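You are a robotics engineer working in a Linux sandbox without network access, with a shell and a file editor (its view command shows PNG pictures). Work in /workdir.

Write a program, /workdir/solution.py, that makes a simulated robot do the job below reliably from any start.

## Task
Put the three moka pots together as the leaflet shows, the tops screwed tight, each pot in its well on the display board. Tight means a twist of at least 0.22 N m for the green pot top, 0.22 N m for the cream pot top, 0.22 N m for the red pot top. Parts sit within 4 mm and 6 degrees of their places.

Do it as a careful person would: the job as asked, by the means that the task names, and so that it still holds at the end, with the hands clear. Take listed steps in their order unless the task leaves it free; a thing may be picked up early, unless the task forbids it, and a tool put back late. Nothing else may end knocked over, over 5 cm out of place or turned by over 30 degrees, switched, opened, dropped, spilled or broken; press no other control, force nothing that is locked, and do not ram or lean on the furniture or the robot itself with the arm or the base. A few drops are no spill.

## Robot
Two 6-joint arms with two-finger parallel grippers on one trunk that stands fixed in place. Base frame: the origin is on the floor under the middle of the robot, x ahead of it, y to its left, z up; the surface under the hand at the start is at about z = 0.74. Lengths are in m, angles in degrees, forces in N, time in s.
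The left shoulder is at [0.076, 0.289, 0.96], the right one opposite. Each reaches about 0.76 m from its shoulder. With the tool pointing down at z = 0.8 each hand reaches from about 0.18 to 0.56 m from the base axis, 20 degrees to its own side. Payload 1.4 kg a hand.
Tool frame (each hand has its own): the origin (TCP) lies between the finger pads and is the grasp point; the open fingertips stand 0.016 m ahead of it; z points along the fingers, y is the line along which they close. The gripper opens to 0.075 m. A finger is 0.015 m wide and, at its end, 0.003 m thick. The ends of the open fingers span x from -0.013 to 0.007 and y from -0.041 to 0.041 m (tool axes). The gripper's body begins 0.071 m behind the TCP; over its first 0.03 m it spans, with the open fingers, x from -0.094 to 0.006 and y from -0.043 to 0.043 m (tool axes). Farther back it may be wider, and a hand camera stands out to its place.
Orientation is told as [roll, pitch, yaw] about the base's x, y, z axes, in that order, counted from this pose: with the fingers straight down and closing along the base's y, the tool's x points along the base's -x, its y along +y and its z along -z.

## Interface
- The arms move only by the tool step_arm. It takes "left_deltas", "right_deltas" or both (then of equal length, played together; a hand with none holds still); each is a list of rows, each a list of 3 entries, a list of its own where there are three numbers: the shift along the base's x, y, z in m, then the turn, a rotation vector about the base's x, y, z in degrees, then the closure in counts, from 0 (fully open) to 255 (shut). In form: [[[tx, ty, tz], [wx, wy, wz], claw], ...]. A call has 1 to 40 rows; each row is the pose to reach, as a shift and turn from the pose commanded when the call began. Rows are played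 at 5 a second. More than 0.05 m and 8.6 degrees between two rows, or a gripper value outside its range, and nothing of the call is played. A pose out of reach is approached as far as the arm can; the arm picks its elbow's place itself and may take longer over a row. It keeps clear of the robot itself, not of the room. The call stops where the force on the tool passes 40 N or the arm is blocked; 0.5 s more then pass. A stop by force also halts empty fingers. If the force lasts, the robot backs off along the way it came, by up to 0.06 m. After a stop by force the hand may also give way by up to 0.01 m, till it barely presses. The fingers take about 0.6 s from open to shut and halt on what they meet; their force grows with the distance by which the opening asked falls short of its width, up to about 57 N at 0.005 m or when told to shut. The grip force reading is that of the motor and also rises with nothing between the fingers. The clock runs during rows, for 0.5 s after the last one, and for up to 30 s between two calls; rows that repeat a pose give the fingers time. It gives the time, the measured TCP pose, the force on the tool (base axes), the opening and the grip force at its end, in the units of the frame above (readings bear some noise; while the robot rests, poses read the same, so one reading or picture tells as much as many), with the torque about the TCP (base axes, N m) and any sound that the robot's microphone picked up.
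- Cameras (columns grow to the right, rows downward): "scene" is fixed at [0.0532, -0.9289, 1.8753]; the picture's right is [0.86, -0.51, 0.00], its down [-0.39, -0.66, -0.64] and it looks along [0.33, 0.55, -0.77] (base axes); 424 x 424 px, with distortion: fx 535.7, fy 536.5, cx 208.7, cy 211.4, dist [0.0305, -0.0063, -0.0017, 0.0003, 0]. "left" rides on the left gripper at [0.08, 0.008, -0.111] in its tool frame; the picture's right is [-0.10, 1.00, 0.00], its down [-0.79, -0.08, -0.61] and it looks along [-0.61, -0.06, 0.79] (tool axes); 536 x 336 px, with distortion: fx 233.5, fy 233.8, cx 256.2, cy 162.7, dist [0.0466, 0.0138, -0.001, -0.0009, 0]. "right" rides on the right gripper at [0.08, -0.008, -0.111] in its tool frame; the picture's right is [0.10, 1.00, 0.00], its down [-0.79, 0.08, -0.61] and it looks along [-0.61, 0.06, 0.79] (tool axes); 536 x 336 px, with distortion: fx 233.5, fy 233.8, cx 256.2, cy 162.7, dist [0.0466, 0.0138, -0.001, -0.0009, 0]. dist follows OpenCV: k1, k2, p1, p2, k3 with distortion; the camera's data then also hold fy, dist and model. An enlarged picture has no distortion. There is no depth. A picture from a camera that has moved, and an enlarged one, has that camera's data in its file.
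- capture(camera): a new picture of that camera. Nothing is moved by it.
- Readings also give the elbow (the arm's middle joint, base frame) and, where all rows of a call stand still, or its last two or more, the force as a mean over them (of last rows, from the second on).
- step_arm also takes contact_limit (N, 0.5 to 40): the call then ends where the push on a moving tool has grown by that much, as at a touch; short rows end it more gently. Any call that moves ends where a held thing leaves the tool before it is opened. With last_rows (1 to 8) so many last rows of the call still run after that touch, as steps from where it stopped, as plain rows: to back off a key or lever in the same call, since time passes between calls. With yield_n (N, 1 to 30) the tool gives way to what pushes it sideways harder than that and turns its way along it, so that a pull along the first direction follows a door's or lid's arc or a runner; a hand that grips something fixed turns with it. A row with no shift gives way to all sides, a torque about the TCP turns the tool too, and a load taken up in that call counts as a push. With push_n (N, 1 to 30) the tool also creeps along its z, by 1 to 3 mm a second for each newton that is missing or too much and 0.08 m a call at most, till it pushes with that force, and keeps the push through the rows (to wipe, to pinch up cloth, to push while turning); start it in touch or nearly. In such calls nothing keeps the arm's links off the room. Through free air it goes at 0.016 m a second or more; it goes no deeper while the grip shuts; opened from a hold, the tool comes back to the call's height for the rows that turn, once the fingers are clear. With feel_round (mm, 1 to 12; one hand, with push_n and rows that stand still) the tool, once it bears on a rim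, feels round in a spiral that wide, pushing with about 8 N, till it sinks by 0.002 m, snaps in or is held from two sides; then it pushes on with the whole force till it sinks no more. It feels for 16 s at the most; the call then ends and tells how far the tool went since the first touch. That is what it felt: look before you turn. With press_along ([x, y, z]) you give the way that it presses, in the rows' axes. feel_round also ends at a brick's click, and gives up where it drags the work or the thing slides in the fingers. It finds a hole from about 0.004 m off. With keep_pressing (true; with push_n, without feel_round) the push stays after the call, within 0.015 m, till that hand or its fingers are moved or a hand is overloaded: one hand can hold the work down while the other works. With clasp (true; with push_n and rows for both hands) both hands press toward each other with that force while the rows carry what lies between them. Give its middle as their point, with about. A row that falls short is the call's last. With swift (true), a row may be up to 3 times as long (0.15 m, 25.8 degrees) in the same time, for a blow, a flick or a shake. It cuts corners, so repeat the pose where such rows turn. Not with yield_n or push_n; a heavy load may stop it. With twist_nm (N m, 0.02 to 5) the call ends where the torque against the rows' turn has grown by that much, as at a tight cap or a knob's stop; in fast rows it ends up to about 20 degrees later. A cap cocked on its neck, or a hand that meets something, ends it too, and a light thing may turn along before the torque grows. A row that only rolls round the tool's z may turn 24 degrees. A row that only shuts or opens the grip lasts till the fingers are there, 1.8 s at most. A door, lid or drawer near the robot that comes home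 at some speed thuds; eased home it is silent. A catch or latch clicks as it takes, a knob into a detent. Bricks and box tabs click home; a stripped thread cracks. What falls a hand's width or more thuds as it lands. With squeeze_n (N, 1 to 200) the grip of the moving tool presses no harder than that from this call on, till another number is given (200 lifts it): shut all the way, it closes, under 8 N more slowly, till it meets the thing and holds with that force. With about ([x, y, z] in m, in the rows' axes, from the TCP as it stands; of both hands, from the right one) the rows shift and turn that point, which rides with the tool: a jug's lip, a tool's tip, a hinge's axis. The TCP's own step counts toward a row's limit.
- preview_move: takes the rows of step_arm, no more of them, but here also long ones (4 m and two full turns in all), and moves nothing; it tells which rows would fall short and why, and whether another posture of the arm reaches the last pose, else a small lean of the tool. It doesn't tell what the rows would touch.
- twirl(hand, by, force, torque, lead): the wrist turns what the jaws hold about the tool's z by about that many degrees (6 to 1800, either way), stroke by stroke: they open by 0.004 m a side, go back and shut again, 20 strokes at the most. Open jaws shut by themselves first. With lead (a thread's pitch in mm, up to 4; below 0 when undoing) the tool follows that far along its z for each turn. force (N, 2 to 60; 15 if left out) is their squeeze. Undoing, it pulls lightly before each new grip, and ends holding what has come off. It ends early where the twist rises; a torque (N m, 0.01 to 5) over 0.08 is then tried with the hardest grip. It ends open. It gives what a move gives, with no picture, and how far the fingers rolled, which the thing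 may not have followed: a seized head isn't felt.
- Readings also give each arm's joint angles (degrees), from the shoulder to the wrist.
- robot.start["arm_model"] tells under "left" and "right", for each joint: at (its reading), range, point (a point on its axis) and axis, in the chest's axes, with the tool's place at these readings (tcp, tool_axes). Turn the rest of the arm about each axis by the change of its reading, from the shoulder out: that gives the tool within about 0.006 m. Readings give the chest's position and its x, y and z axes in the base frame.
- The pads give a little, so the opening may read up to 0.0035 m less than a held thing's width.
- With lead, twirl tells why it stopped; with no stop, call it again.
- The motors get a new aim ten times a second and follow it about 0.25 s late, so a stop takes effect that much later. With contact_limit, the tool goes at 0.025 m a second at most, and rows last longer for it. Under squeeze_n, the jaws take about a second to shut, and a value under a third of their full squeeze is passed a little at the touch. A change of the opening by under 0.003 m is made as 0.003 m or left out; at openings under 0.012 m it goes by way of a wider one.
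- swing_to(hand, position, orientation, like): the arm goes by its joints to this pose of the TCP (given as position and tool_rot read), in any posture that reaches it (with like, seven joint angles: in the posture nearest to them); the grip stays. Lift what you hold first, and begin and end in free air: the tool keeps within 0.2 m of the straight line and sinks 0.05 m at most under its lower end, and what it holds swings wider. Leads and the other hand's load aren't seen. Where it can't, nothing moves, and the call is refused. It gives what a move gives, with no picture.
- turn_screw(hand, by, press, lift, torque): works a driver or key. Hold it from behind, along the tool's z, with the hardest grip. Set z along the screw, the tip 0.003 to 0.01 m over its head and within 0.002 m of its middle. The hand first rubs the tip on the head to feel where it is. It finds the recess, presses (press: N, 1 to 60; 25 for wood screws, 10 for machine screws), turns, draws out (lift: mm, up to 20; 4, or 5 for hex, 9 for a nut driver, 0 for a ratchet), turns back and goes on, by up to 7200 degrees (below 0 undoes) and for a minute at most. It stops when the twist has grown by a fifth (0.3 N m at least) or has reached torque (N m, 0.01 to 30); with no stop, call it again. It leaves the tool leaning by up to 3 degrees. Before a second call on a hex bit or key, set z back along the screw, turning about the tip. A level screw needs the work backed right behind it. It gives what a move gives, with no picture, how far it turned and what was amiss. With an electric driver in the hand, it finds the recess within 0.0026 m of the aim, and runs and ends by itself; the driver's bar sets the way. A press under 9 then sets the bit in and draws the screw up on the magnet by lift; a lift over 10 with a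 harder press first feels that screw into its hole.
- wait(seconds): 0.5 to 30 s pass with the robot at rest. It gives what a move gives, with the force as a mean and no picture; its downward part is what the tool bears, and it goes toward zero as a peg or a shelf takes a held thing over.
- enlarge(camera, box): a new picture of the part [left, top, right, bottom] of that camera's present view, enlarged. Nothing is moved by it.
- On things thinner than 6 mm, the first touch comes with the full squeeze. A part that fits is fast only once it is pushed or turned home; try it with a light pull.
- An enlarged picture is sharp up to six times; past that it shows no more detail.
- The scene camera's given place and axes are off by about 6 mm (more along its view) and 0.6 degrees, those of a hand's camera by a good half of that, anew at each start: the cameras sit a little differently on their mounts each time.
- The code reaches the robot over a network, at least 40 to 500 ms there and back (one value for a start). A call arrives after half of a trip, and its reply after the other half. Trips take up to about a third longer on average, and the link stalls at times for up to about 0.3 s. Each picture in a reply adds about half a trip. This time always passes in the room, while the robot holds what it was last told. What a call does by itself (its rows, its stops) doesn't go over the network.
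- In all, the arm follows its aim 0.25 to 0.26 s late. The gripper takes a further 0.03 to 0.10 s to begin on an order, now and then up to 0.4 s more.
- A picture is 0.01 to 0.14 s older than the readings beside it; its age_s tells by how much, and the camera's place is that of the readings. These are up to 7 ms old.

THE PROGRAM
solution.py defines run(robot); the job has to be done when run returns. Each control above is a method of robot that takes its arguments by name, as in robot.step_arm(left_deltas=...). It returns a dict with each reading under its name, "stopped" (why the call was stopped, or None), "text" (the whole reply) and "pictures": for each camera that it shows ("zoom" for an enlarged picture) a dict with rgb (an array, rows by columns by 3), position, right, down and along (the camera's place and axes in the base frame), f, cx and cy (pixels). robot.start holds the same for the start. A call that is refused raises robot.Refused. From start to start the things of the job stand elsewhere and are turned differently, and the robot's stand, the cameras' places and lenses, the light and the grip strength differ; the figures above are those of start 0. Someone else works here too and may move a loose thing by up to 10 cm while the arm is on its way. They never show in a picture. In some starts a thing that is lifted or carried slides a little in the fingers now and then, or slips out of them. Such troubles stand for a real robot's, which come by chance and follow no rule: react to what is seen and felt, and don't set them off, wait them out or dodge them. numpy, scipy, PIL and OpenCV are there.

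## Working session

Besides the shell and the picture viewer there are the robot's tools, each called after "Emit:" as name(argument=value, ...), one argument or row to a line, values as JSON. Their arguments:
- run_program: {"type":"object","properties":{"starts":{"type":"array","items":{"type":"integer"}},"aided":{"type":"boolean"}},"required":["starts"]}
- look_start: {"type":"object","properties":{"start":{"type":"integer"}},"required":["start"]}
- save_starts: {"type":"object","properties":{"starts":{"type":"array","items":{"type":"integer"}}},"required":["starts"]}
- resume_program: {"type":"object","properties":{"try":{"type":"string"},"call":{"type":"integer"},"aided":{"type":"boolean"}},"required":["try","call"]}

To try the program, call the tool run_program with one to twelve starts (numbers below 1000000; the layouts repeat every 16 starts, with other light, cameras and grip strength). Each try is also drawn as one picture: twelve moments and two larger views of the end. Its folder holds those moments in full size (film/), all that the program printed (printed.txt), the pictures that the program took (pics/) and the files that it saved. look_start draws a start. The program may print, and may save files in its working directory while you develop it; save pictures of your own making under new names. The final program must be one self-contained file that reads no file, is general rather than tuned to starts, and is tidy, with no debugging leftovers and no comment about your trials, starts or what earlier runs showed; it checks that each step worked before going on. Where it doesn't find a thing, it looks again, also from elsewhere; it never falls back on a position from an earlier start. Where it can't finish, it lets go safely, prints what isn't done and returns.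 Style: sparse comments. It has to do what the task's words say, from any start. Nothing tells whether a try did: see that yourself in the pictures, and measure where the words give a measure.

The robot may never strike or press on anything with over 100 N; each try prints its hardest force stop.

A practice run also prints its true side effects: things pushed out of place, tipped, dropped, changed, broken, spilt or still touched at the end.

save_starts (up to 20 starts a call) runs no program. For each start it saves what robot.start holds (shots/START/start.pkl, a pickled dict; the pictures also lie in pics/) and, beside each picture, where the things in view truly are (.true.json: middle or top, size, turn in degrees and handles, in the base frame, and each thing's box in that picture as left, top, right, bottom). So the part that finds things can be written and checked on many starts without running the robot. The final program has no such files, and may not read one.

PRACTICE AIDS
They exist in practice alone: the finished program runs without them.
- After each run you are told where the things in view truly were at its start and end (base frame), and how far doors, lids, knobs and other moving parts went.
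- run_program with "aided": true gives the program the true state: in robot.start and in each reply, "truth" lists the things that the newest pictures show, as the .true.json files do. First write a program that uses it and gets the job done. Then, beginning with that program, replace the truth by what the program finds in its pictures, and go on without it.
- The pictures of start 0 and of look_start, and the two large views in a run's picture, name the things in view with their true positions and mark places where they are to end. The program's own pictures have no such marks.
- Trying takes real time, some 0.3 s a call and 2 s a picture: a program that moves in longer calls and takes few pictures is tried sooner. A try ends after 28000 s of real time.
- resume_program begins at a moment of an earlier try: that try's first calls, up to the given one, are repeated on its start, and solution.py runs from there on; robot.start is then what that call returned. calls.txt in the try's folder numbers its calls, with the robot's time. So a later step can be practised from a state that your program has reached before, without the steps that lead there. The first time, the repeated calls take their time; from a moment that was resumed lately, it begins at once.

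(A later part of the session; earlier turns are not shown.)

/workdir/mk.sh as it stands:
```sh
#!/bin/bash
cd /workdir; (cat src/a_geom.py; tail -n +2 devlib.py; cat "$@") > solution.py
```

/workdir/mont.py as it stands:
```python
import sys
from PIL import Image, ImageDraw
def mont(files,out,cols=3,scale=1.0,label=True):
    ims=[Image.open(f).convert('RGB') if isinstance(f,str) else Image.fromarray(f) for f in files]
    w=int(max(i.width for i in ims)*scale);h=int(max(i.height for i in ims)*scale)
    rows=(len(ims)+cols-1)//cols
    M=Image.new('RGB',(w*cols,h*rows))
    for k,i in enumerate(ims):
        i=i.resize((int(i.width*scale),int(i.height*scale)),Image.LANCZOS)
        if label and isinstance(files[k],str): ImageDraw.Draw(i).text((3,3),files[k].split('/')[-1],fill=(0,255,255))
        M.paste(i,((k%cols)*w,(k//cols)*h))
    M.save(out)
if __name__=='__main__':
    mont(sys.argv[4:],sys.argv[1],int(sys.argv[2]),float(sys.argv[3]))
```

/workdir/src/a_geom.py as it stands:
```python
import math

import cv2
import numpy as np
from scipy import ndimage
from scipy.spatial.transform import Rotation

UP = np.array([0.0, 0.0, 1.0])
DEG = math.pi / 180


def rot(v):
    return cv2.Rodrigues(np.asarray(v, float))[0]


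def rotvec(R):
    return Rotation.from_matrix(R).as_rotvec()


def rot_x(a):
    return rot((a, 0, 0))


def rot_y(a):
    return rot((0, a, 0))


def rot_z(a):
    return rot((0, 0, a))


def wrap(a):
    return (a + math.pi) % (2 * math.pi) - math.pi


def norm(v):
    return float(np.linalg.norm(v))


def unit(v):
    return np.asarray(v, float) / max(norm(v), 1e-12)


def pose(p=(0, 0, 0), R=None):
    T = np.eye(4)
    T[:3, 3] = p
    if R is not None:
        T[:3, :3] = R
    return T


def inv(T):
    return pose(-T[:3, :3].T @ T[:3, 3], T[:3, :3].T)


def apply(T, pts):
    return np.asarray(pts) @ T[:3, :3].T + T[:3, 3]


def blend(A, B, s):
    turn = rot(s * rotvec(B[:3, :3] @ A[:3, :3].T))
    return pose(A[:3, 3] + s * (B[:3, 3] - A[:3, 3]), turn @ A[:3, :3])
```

View /workdir/tmp/a.png

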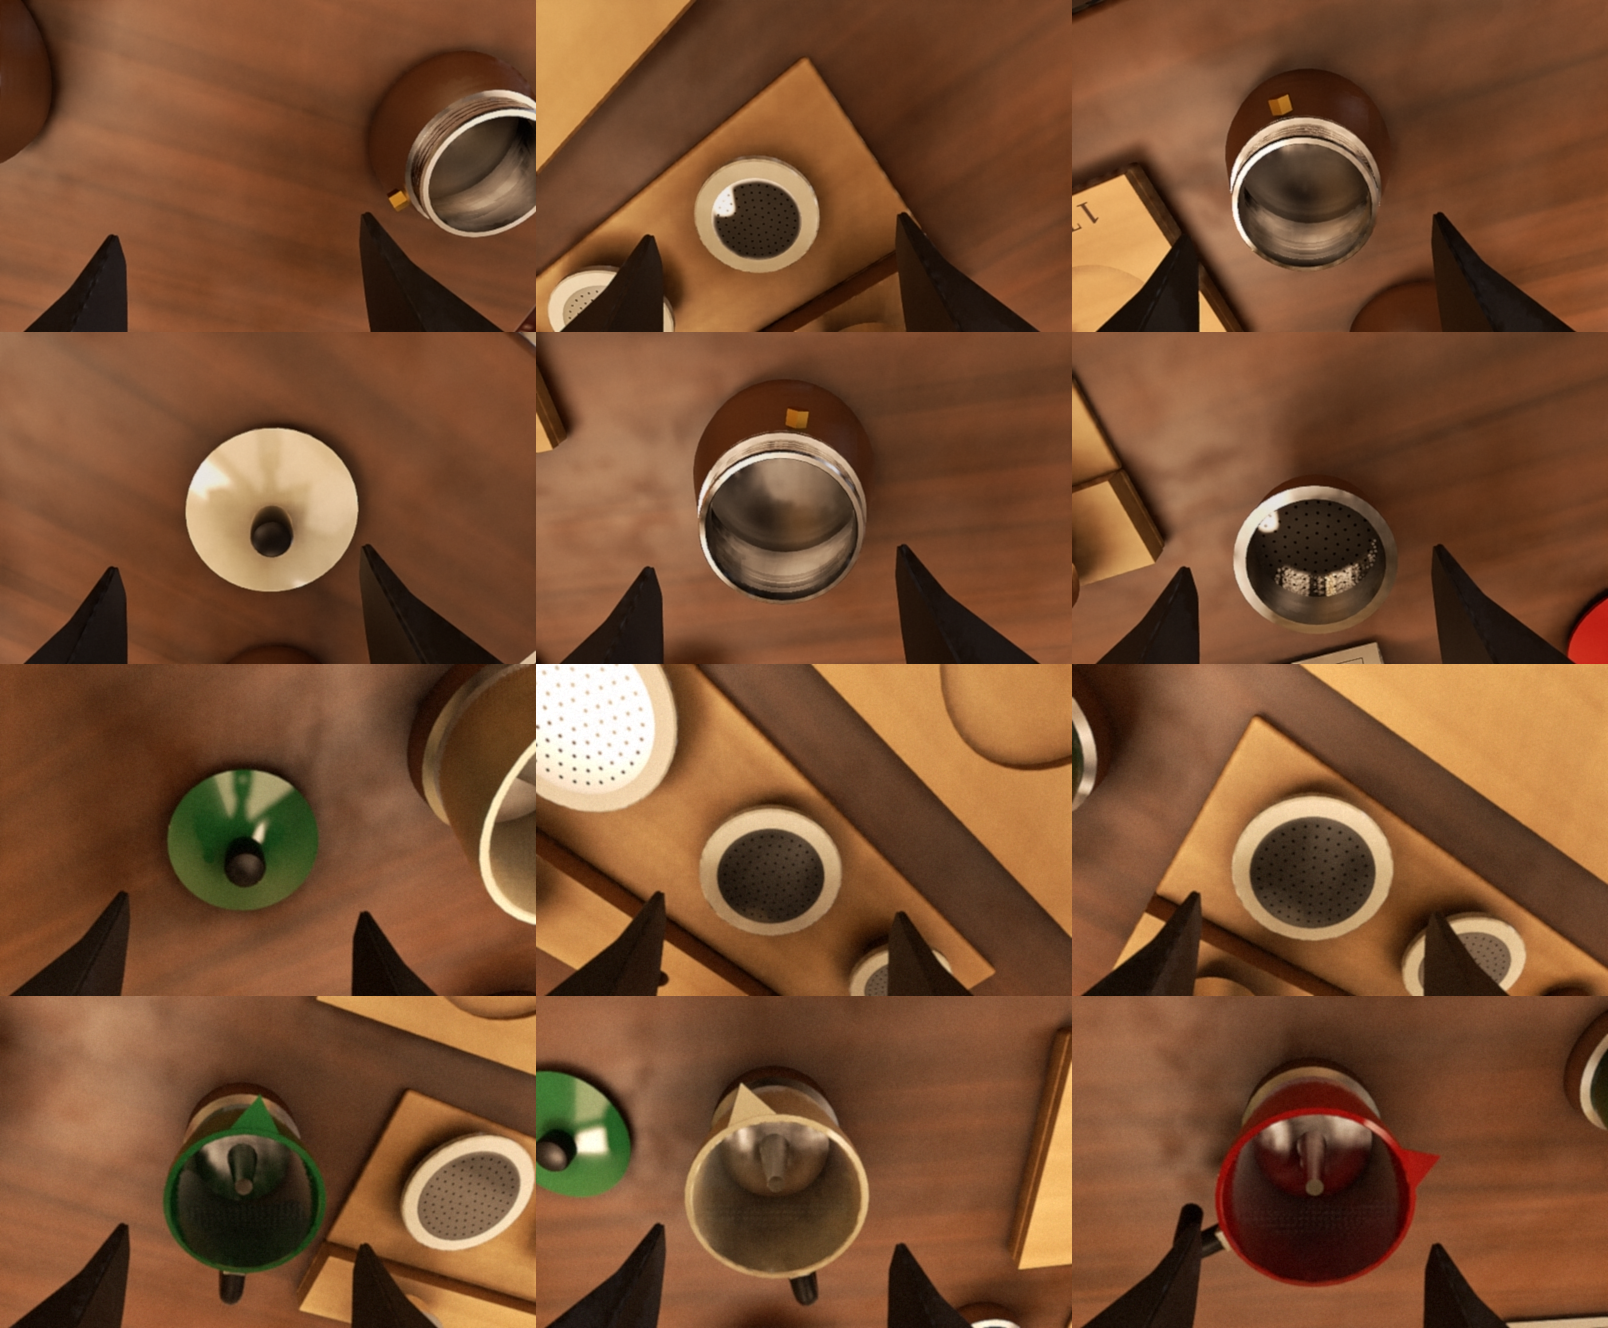

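```bash
cd /workdir
cat > meas0.py <<'EOF'
from devlib import *
from mont import mont
# rectify scene zooms to the vertical plane through the part's axis, with mm grid
ims=[]
import sys
s=sys.argv[1];names=sys.argv[2].split(',')
D=pickle.load(open(f'runs/005_start{s}/data.pkl','rb'))
for n in names:
    d=[d for d in D if d['cam']=='scene' and d['tag']==n][0]
    ims.append(cv2.resize(d['pic']['rgb'][60:364,60:364],None,fx=2.6,fy=2.6,interpolation=cv2.INTER_CUBIC))
mont(ims,'tmp/a.png',2)
EOF
python3 meas0.py 1 "small boiler,medium coffee funnel,small filter plate,cream pot lid"
```

```text
(no output)
```

View /workdir/tmp/a.png

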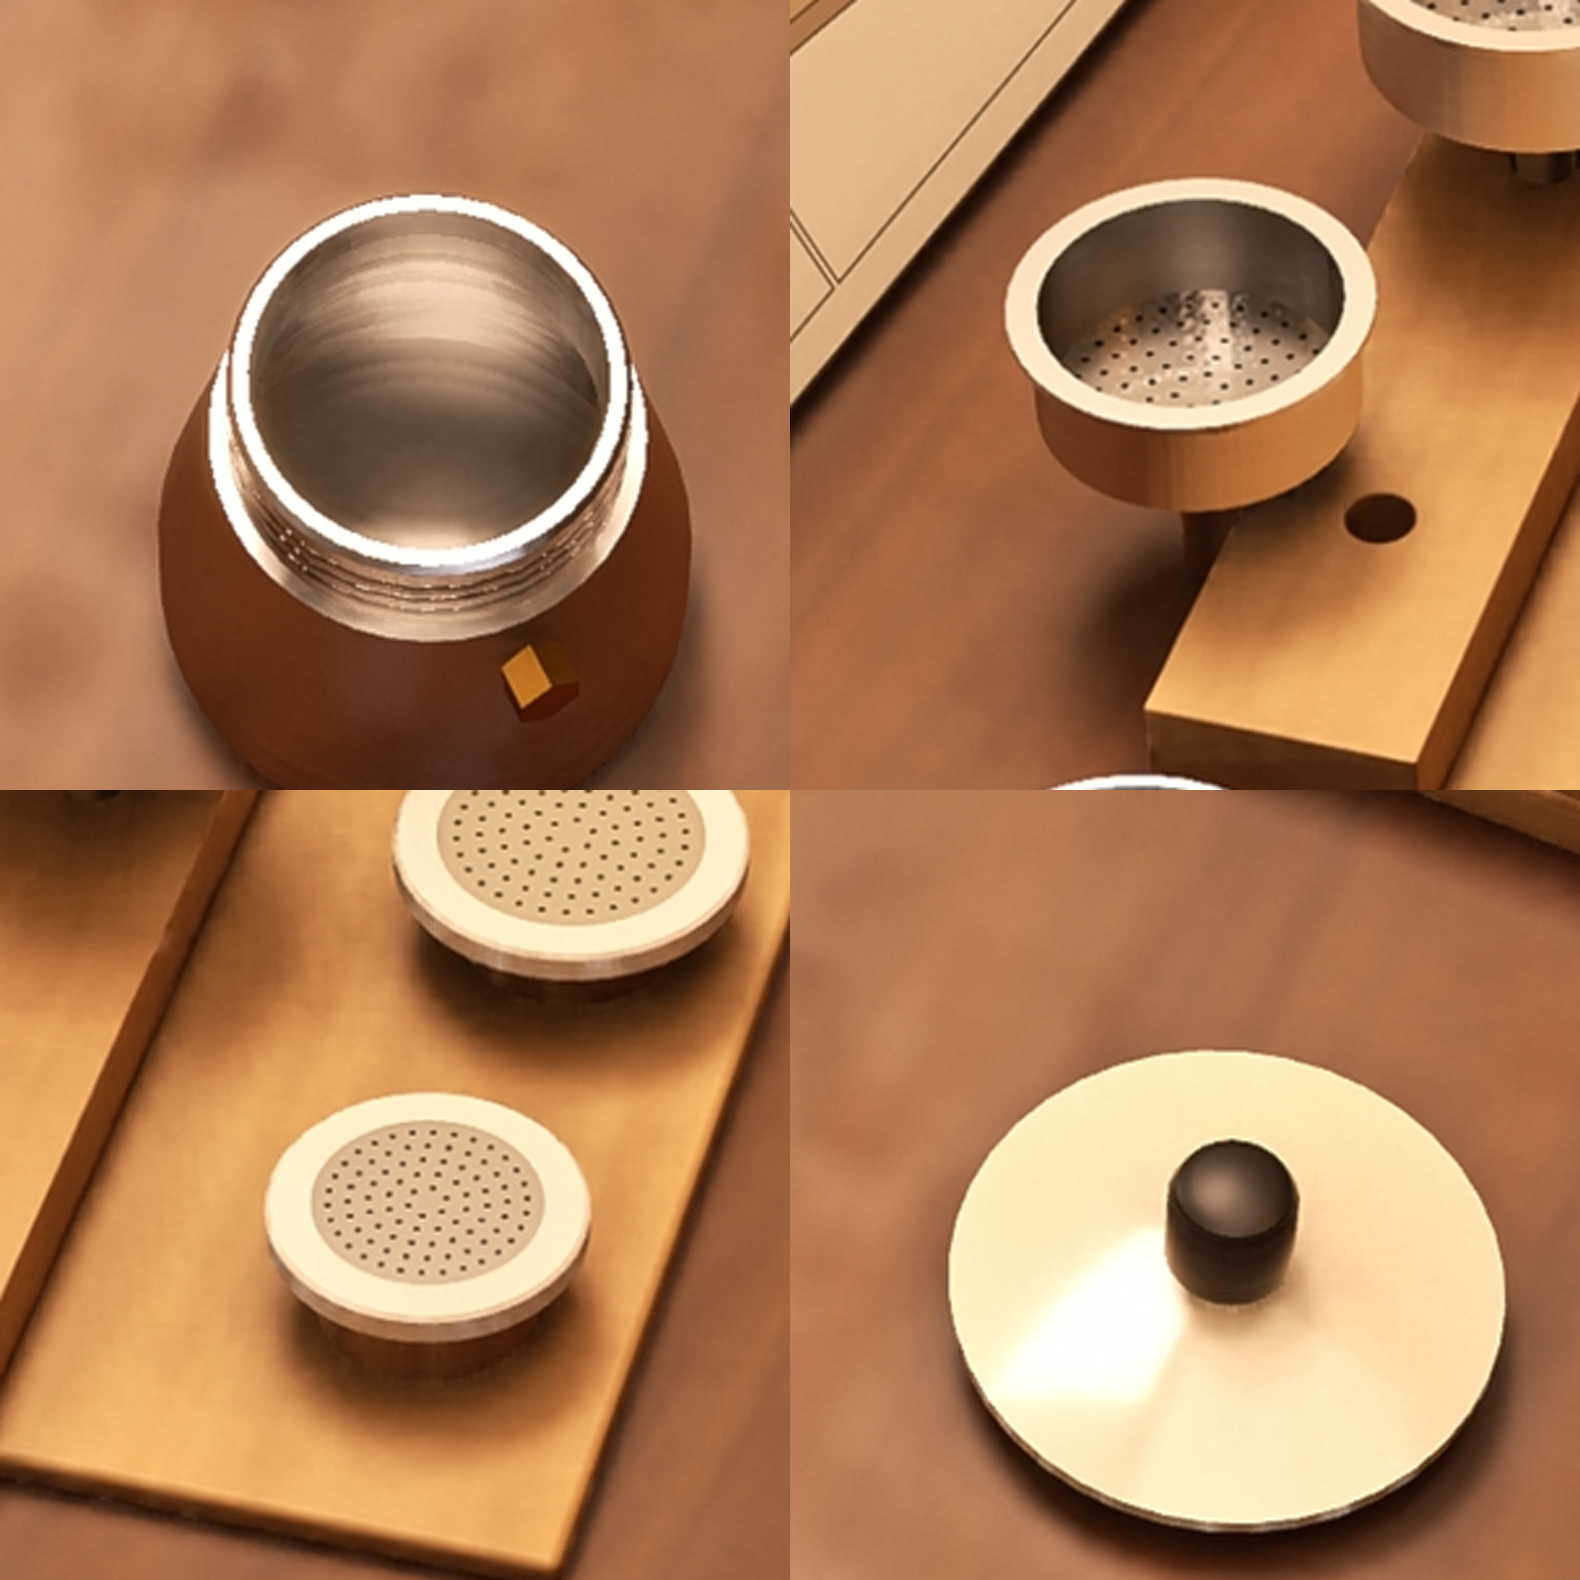

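```bash
cd /workdir && cat > meas1.py <<'EOF'
from devlib import *
from mont import mont
from scipy.optimize import least_squares
def field(rgb,s=1.0):
    g=cv2.GaussianBlur(rgb.astype(np.float32),(0,0),s)
    gx=cv2.Sobel(g,-1,1,0)/8;gy=cv2.Sobel(g,-1,0,1)/8
    a=(gx*gx-gy*gy).sum(2);b=(2*gx*gy).sum(2);m=np.hypot(a,b)+1e-6;k=np.sqrt(np.sqrt(m))/m
    return np.dstack([a*k,b*k])
def camT(p): return pose(p['position'],np.array([p['right'],p['down'],p['along']]).T)
def pj(p,C,X):
    c=apply(inv(C),X);return c[...,:2]/c[...,2:]*p['f']+(p['cx'],p['cy'])
def score(F,p,C,ctr,r,z,ang):
    # ctr (K,3), r,z (K,)
    def at(a): return pj(p,C,ctr[:,None]+np.stack([r[:,None]*np.cos(a),r[:,None]*np.sin(a),z[:,None]+0*a],-1))
    u=at(ang);t=at(ang+.01)-u;t/=np.linalg.norm(t,axis=-1,keepdims=True)
    out=[]
    for k in range(0,len(u),30000):
        v=cv2.remap(F,u[k:k+30000].astype(np.float32),None,cv2.INTER_LINEAR);tt=t[k:k+30000]
        out.append((v[...,0]*(tt[...,1]**2-tt[...,0]**2)-v[...,1]*2*tt[...,0]*tt[...,1]).mean(1))
    return np.concatenate(out)
def size(n): return 0 if ('small' in n or 'green' in n) else 1 if ('medium' in n or 'cream' in n) else 2
def rims(n):
    i=size(n);N=23.5+3.5*i
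    if 'boiler' in n: return [(N-3,52+8*i)]
    if 'funnel' in n: return [(N-1,44+8*i),(N-5.5,44+8*i)]
    if 'plate' in n: return [(N-7,7.5)]
    if 'lid' in n: return [(N+7,7)]
    return [(N+7,66+8*i),(N+4.5,66+8*i)]
def foot(t):
    c=np.array(t['centre']);c[2]=t['foot_top_z'][0]
    if 'pot top' in t['name']: c-=rot_z(t['yaw']*DEG)@(OFF,0,0)
    return c
OFF=.011
A=np.linspace(0,2*np.pi,90,endpoint=False)
if __name__=='__main__':
  res={}
  for s in (1,2,8,10,12):
    D=pickle.load(open(f'runs/005_start{s}/data.pkl','rb'))
    C=camT(D[0]['pic'])
    for it in range(2):
      obs=[]
      for d in D:
        n=d['tag']
        if d['cam']!='scene' or n=='scene' or 'board' in n: continue
        F=field(d['pic']['rgb'],1.2);c=foot(d['truth'][n]);c0=c.copy()
        for w,st in (((.025,.0005),(.001,.0001)) if it==0 else ((.004,.0003),(.0004,.00005))):
            g=np.arange(-w,w+1e-9,st);G=c+np.stack([*np.meshgrid(g,g),np.zeros((len(g),len(g)))],-1).reshape(-1,3)
            sc=sum(score(F,d['pic'],C,G,np.full(len(G),r/1e3),np.full(len(G),z/1e3),A) for r,z in rims(n))
            c=G[sc.argmax()]
        z=rims(n)[0][1]/1e3
        obs.append((n,c0+(0,0,z),apply(inv(C),c+(0,0,z)),d,c))
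      if it==1: break
      use=[o for o in obs if 'top' not in o[0]]
      def f(x):
        c=apply(inv(C@pose(x[:3],rot(x[3:]))),np.array([o[1] for o in use]));m=np.array([o[2] for o in use])
        return np.r_[((c[:,:2]/c[:,2:]-m[:,:2]/m[:,2:])*c[:,2:]*1e3/.4).ravel(),x[:3]/.01,x[3:]/.02]
      x=least_squares(f,np.zeros(6),loss='soft_l1').x;x=least_squares(f,x,loss='cauchy').x;C=C@pose(x[:3],rot(x[3:]))
      print(s,np.round(x[:3]*1e3,1),np.round(x[3:]/DEG,2))
    print([ (o[0][:3]+o[0][-3:],*np.round((rot_z(-o[3]['truth'][o[0]]['yaw']*DEG)@(o[4]-foot(o[3]['truth'][o[0]])))[:2]*1e3,1).tolist()) for o in obs])
    res[s]=(C,[(o[0],o[3]['pic'],o[4]) for o in obs if norm(o[4]-foot(o[3]['truth'][o[0]]))<.003])
  pickle.dump(res,open('tmp/meas1.pkl','wb'))
EOF
python3 meas1.py
cat > meas2.py <<'EOF'
from meas1 import *
res=pickle.load(open('tmp/meas1.pkl','rb'))
from PIL import Image, ImageDraw
tiles=[]
for kind,H in (('boiler',52),('funnel',44),('plate',8),('lid',29),('top',66)):
  for i in range(3):
    h=H+(8*i if H>40 else 0)
    r=np.arange(1,45,.1);z=np.arange(-2,h+2,.2);R,Z=np.meshgrid(r,z);acc=0;n=0
    for s,(C,obs) in res.items():
      for name,p,c in obs:
        if kind in name.split() and size(name)==i:
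            acc=acc+score(field(p['rgb'],.7),p,C,np.tile(c,(R.size,1)),R.ravel()/1e3,Z.ravel()/1e3,A);n+=1
    acc=(acc/n).reshape(R.shape)
    pk=(acc==ndimage.maximum_filter(acc,(11,11)));o=np.argsort(-acc[pk])[:11]
    print(kind,i,n,' '.join('(%.1f,%.1f|%.1f)'%x for x in zip(R[pk][o],Z[pk][o],acc[pk][o])))
    if i==1: tiles.append(np.dstack([cv2.resize(np.clip(acc[::-1]*50,0,255).astype(np.uint8),None,fx=.9,fy=1.8)]*3))
mont(tiles,'tmp/a.png',5,.8)
EOF
python3 meas2.py
```

```text
1 [ 3.6  5.5 18.6] [ 0.58 -0.44  0.14]
[('smaler', -0.7, -0.0), ('smanel', 0.3, 0.2), ('smaate', -0.2, -0.3), ('grelid', 0.9, -0.5), ('medler', -0.0, -0.2), ('mednel', -0.1, 0.1), ('medate', -0.0, -0.1), ('crelid', -0.1, 0.0), ('larler', 0.2, 0.1), ('larnel', 0.1, -0.0), ('larate', 0.1, 0.1), ('redlid', 0.2, -0.5), ('gretop', -0.4, 1.1), ('cretop', 0.3, 2.2), ('redtop', -0.5, -1.2)]
2 [ 3.3 -0.9  6.7] [-0.09  0.33  0.11]
[('smaler', 1.2, 0.8), ('smanel', -0.4, 0.2), ('smaate', -0.7, 3.4), ('grelid', -0.1, -0.1), ('medler', -2.3, -4.6), ('mednel', -0.2, -0.2), ('medate', 1.7, -4.4), ('crelid', 1.0, 2.7), ('larler', 1.4, 1.6), ('larnel', -0.3, -0.1), ('larate', 0.2, -0.4), ('redlid', -1.6, -2.2), ('gretop', -0.6, -0.0), ('cretop', 0.8, 1.1), ('redtop', 0.0, 0.3)]
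8 [ 1.3 -3.   0.7] [-0.76 -0.17 -0.06]
[('smaler', -0.4, 0.4), ('smanel', -0.0, 0.0), ('smaate', -0.0, 0.0), ('grelid', -0.1, 0.0), ('medler', -0.1, -0.1), ('mednel', 0.0, 0.0), ('medate', -0.1, -0.0), ('crelid', 0.2, 0.0), ('larler', 0.5, -0.5), ('larnel', -0.4, 0.2), ('larate', 0.1, -0.0), ('redlid', -0.3, 0.1), ('gretop', 0.3, 0.1), ('cretop', 0.4, 0.7), ('redtop', 0.1, -0.5)]
10 [ 0.5  6.3 -8.6] [ 0.64 -0.04 -0.13]
[('smaler', -0.3, 0.7), ('smanel', -0.2, -0.5), ('smaate', -0.2, -0.1), ('grelid', -0.1, 0.0), ('medler', -0.9, 1.2), ('mednel', 0.1, 0.4), ('medate', 0.1, -0.1), ('crelid', -1.0, 1.3), ('larler', -1.2, 0.8), ('larnel', -0.3, 0.5), ('larate', 0.7, -0.1), ('redlid', -0.4, -2.1), ('gretop', 0.6, 1.2), ('cretop', 0.2, 1.0), ('redtop', 1.1, -1.1)]
12 [ 3.5 -0.5 -8.6] [ 0.33 -0.35  0.07]
[('smaler', 0.0, -0.6), ('smanel', 0.2, -0.0), ('smaate', 0.1, -0.4), ('grelid', 0.1, -0.6), ('medler', 0.7, 0.1), ('mednel', 0.3, -0.7), ('medate', -0.3, 0.2), ('crelid', -0.4, 0.0), ('larler', -0.1, -0.8), ('larnel', -0.3, 0.2), ('larate', -0.4, 0.2), ('redlid', -0.1, -0.5), ('gretop', 0.3, 1.2), ('cretop', -0.3, 1.1), ('redtop', -1.3, 0.8)]
boiler 0 5 (20.8,52.0|8.7) (22.7,51.6|7.3) (25.7,39.0|4.5) (23.9,44.8|3.4) (24.9,44.0|3.3) (23.9,41.6|3.1) (23.6,39.2|2.9) (27.0,43.2|2.6) (19.1,43.2|2.5) (28.3,45.6|2.2) (28.1,47.2|2.0)
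boiler 1 4 (24.3,60.0|8.4) (26.2,59.8|7.5) (29.1,46.8|5.0) (28.0,53.6|3.9) (27.4,49.8|3.8) (25.0,53.2|3.7) (28.5,52.2|3.7) (27.1,47.4|3.3) (23.4,49.2|2.9) (26.6,43.4|2.4) (22.7,44.0|2.4)
boiler 2 5 (27.8,68.0|7.3) (29.7,68.0|6.2) (28.9,66.4|5.5) (32.6,54.8|4.1) (30.8,60.6|2.9) (30.5,55.0|2.9) (30.8,57.6|2.9) (31.7,58.4|2.7) (26.4,58.2|2.6) (34.3,61.2|2.3) (23.4,60.8|2.2)
funnel 0 5 (22.6,44.0|7.3) (18.2,44.0|7.2) (20.3,41.8|4.0) (21.4,41.4|3.9) (19.6,28.2|3.4) (17.6,26.4|2.5) (12.3,35.0|2.0) (27.8,36.2|1.8) (29.4,38.0|1.7) (14.9,37.0|1.7) (25.9,34.6|1.6)
funnel 1 5 (21.7,52.0|8.0) (26.0,52.0|7.4) (24.0,49.8|3.9) (23.2,33.4|3.0) (21.1,35.0|1.8) (33.3,44.6|1.7) (31.3,42.8|1.5) (19.1,28.6|1.5) (31.4,46.2|1.4) (29.6,41.6|1.4) (20.2,30.4|1.4)
funnel 2 5 (25.2,60.0|7.2) (29.5,60.0|7.2) (28.3,57.4|3.7) (26.6,38.2|3.4) (18.8,31.4|1.5) (22.3,34.4|1.4) (20.2,32.8|1.4) (5.6,13.4|1.3) (1.0,50.6|1.2) (4.1,12.2|1.2) (33.7,53.2|1.1)
plate 0 4 (22.9,6.6|7.3) (16.4,7.4|5.0) (23.1,3.0|4.4) (19.6,9.8|2.1) (19.0,-1.8|1.8) (17.9,-0.8|1.8) (17.7,2.0|1.7) (31.4,-2.0|1.6) (25.2,-2.0|1.6) (6.6,7.6|1.6) (3.7,7.4|1.6)
plate 1 4 (26.4,6.6|7.4) (19.9,7.6|5.1) (26.2,2.6|4.7) (22.9,9.8|2.5) (27.8,-1.4|2.0) (33.4,-1.6|2.0) (21.3,1.6|1.9) (31.2,1.8|1.8) (19.7,-0.0|1.7) (4.3,7.6|1.6) (11.3,7.6|1.4)
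plate 2 5 (29.9,6.6|6.7) (23.4,7.4|5.4) (29.6,2.4|4.5) (31.7,4.6|3.5) (27.5,4.0|2.9) (26.2,9.8|2.6) (25.4,-1.6|2.3) (24.8,1.8|2.2) (34.2,2.8|2.0) (33.2,-0.8|1.9) (22.8,-0.0|1.8)
lid 0 5 (7.0,26.8|5.5) (30.5,7.0|5.0) (8.1,14.8|3.0) (8.1,20.4|2.7) (32.6,3.8|2.5) (6.7,9.8|1.9) (5.7,6.2|1.6) (4.7,3.2|1.3) (2.4,13.0|1.0) (3.7,12.6|1.0) (12.0,20.0|1.0)
lid 1 5 (34.1,7.0|6.5) (7.0,27.0|5.0) (7.9,25.2|4.8) (7.5,13.2|3.4) (8.0,20.0|3.0) (4.2,25.2|2.1) (10.0,14.6|1.7) (37.6,4.8|1.6) (10.0,19.0|1.6) (5.7,7.0|1.5) (4.7,3.2|1.1)
lid 2 5 (37.5,7.0|4.9) (7.0,27.0|4.5) (7.8,13.6|2.7) (40.3,1.8|2.3) (8.0,20.4|2.0) (33.7,-1.8|1.6) (4.5,7.4|1.5) (3.6,25.2|1.5) (6.1,5.0|1.4) (41.3,9.0|1.4) (9.9,14.8|1.1)
top 0 5 (3.5,48.4|8.1) (28.0,65.8|7.8) (30.4,66.2|6.6) (22.0,18.4|4.1) (27.1,18.2|4.1) (23.5,20.0|3.9) (22.7,13.8|3.1) (2.3,43.0|1.8) (27.0,0.2|1.7) (19.7,56.8|1.5) (3.4,0.4|1.4)
top 1 5 (34.0,74.2|6.2) (31.3,73.8|6.0) (3.5,56.4|5.6) (30.5,18.2|3.3) (27.4,20.4|2.3) (25.3,18.2|2.2) (26.4,13.8|2.1) (30.3,-0.0|1.6) (38.6,69.0|1.5) (21.4,15.6|1.5) (6.8,18.6|1.4)
top 2 5 (3.5,64.4|9.1) (34.9,81.8|7.2) (37.4,82.2|5.8) (36.4,83.4|4.9) (34.0,18.2|4.3) (30.8,20.4|3.9) (29.4,14.8|2.5) (26.3,12.6|2.0) (1.0,61.8|1.6) (2.2,58.4|1.6) (21.2,9.0|1.6)
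```

View /workdir/tmp/a.png

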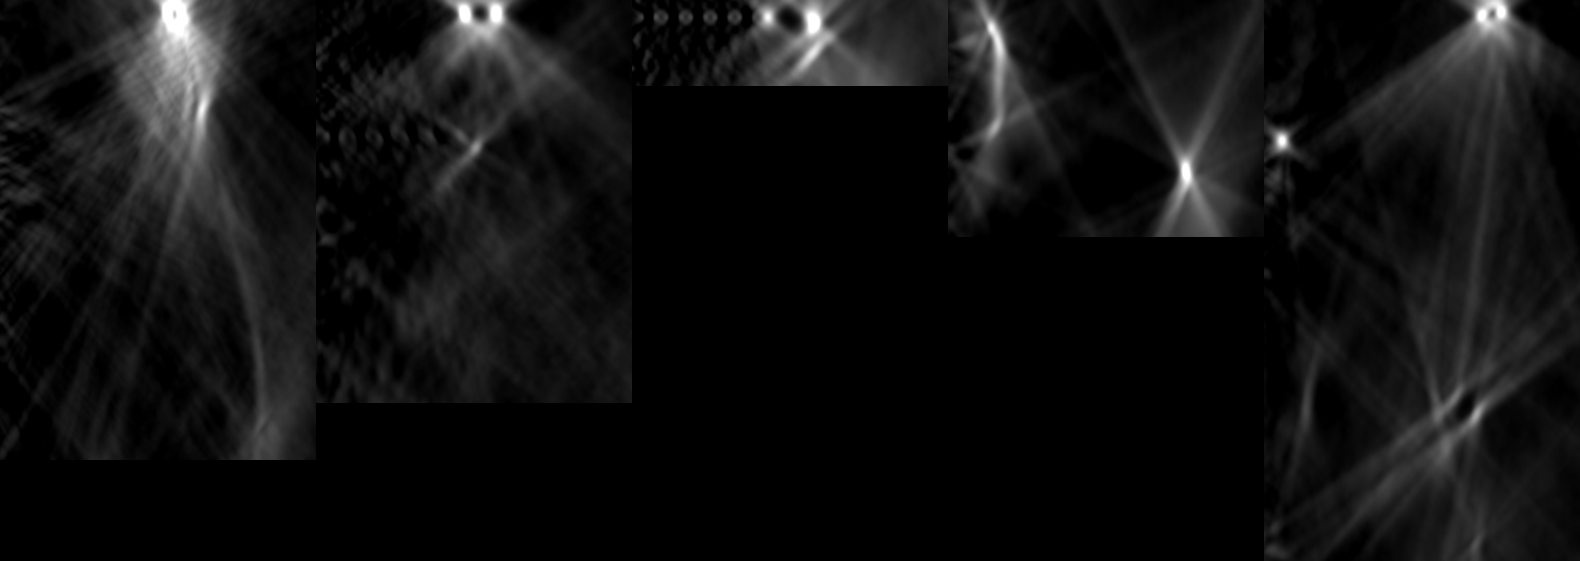

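```bash
cd /workdir && cat > meas3.py <<'EOF'
from meas1 import *
res=pickle.load(open('tmp/meas1.pkl','rb'))
tiles=[]
for s in (1,8,10,12):
    D=pickle.load(open(f'runs/005_start{s}/data.pkl','rb'));C=res[s][0]
    bs=[d for d in D if 'board' in d['tag']]
    t=bs[0]['truth']['beech display board'];B=pose((*t['centre'][:2],.74),rot_z(t['yaw']*DEG))
    for i,d in enumerate(bs):
        F=field(d['pic']['rgb'],1.0);x=np.array([(i-1)*.122,.005,.034+.005*i]);Cb=inv(B)@C
        for w,n in ((.014,29),(.001,11)):
            g=np.linspace(-w,w,n);G=x+np.stack(np.meshgrid(g,g,g*.4),-1).reshape(-1,3)
            sc=score(F,d['pic'],Cb,G*(1,1,0),G[:,2],np.full(len(G),.0185),A);x=G[sc.argmax()]
        z=np.arange(0,.016,.0002);sc=score(F,d['pic'],Cb,np.tile(x*(1,1,0),(len(z),1)),z*0+x[2],z,A)
        print(s,i,np.round(x*1e3,1),'floor',z[sc.argmax()])
    for name,p,c in res[s][1]:
        if 'top' in name or ('boiler' in name and s==10 and size(name)==2):
            yaw=D[0]['truth'][name]['yaw']*DEG;v=unit((c-C[:3,3])*(1,1,0))
            if 'top' in name and abs(v@rot_z(yaw)[:,0])>.45: continue
            X,Z=np.meshgrid(np.arange(-55,80,.25),np.arange(95,-10,-.25))
            P=c+(np.stack([X,0*X,Z],-1)/1e3)@rot_z(yaw).T
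            im=cv2.remap(p['rgb'],pj(p,C,P).astype(np.float32),None,cv2.INTER_LINEAR)
            im[20::40,::2]=(0,0,255);im[::2,20::40]=(0,0,255);im[380]=(0,255,255);im[:,220]=(0,255,255)
            if 'top' in name: tiles.append(im)
mont(tiles[:3],'tmp/a.png',3)
EOF
python3 meas3.py
```

```text
1 0 [-136.2    5.6   33.3] floor 0.0118
1 1 [-6.2  5.4 38.3] floor 0.0118
1 2 [128.6   5.   43.2] floor 0.0118
8 0 [-134.6    5.2   33.3] floor 0.0158
8 1 [-4.8  5.2 38.4] floor 0.0158
8 2 [130.    5.6  43.3] floor 0.0158
10 0 [-135.6    6.    33.3] floor 0.0118
10 1 [-5.6  5.4 38.3] floor 0.012
10 2 [129.4   4.6  43.3] floor 0.0118
12 0 [-135.     4.6   33.3] floor 0.0158
12 1 [-5.2  4.6 38.3] floor 0.011600000000000001
12 2 [129.6   4.6  43.2] floor 0.0118
```

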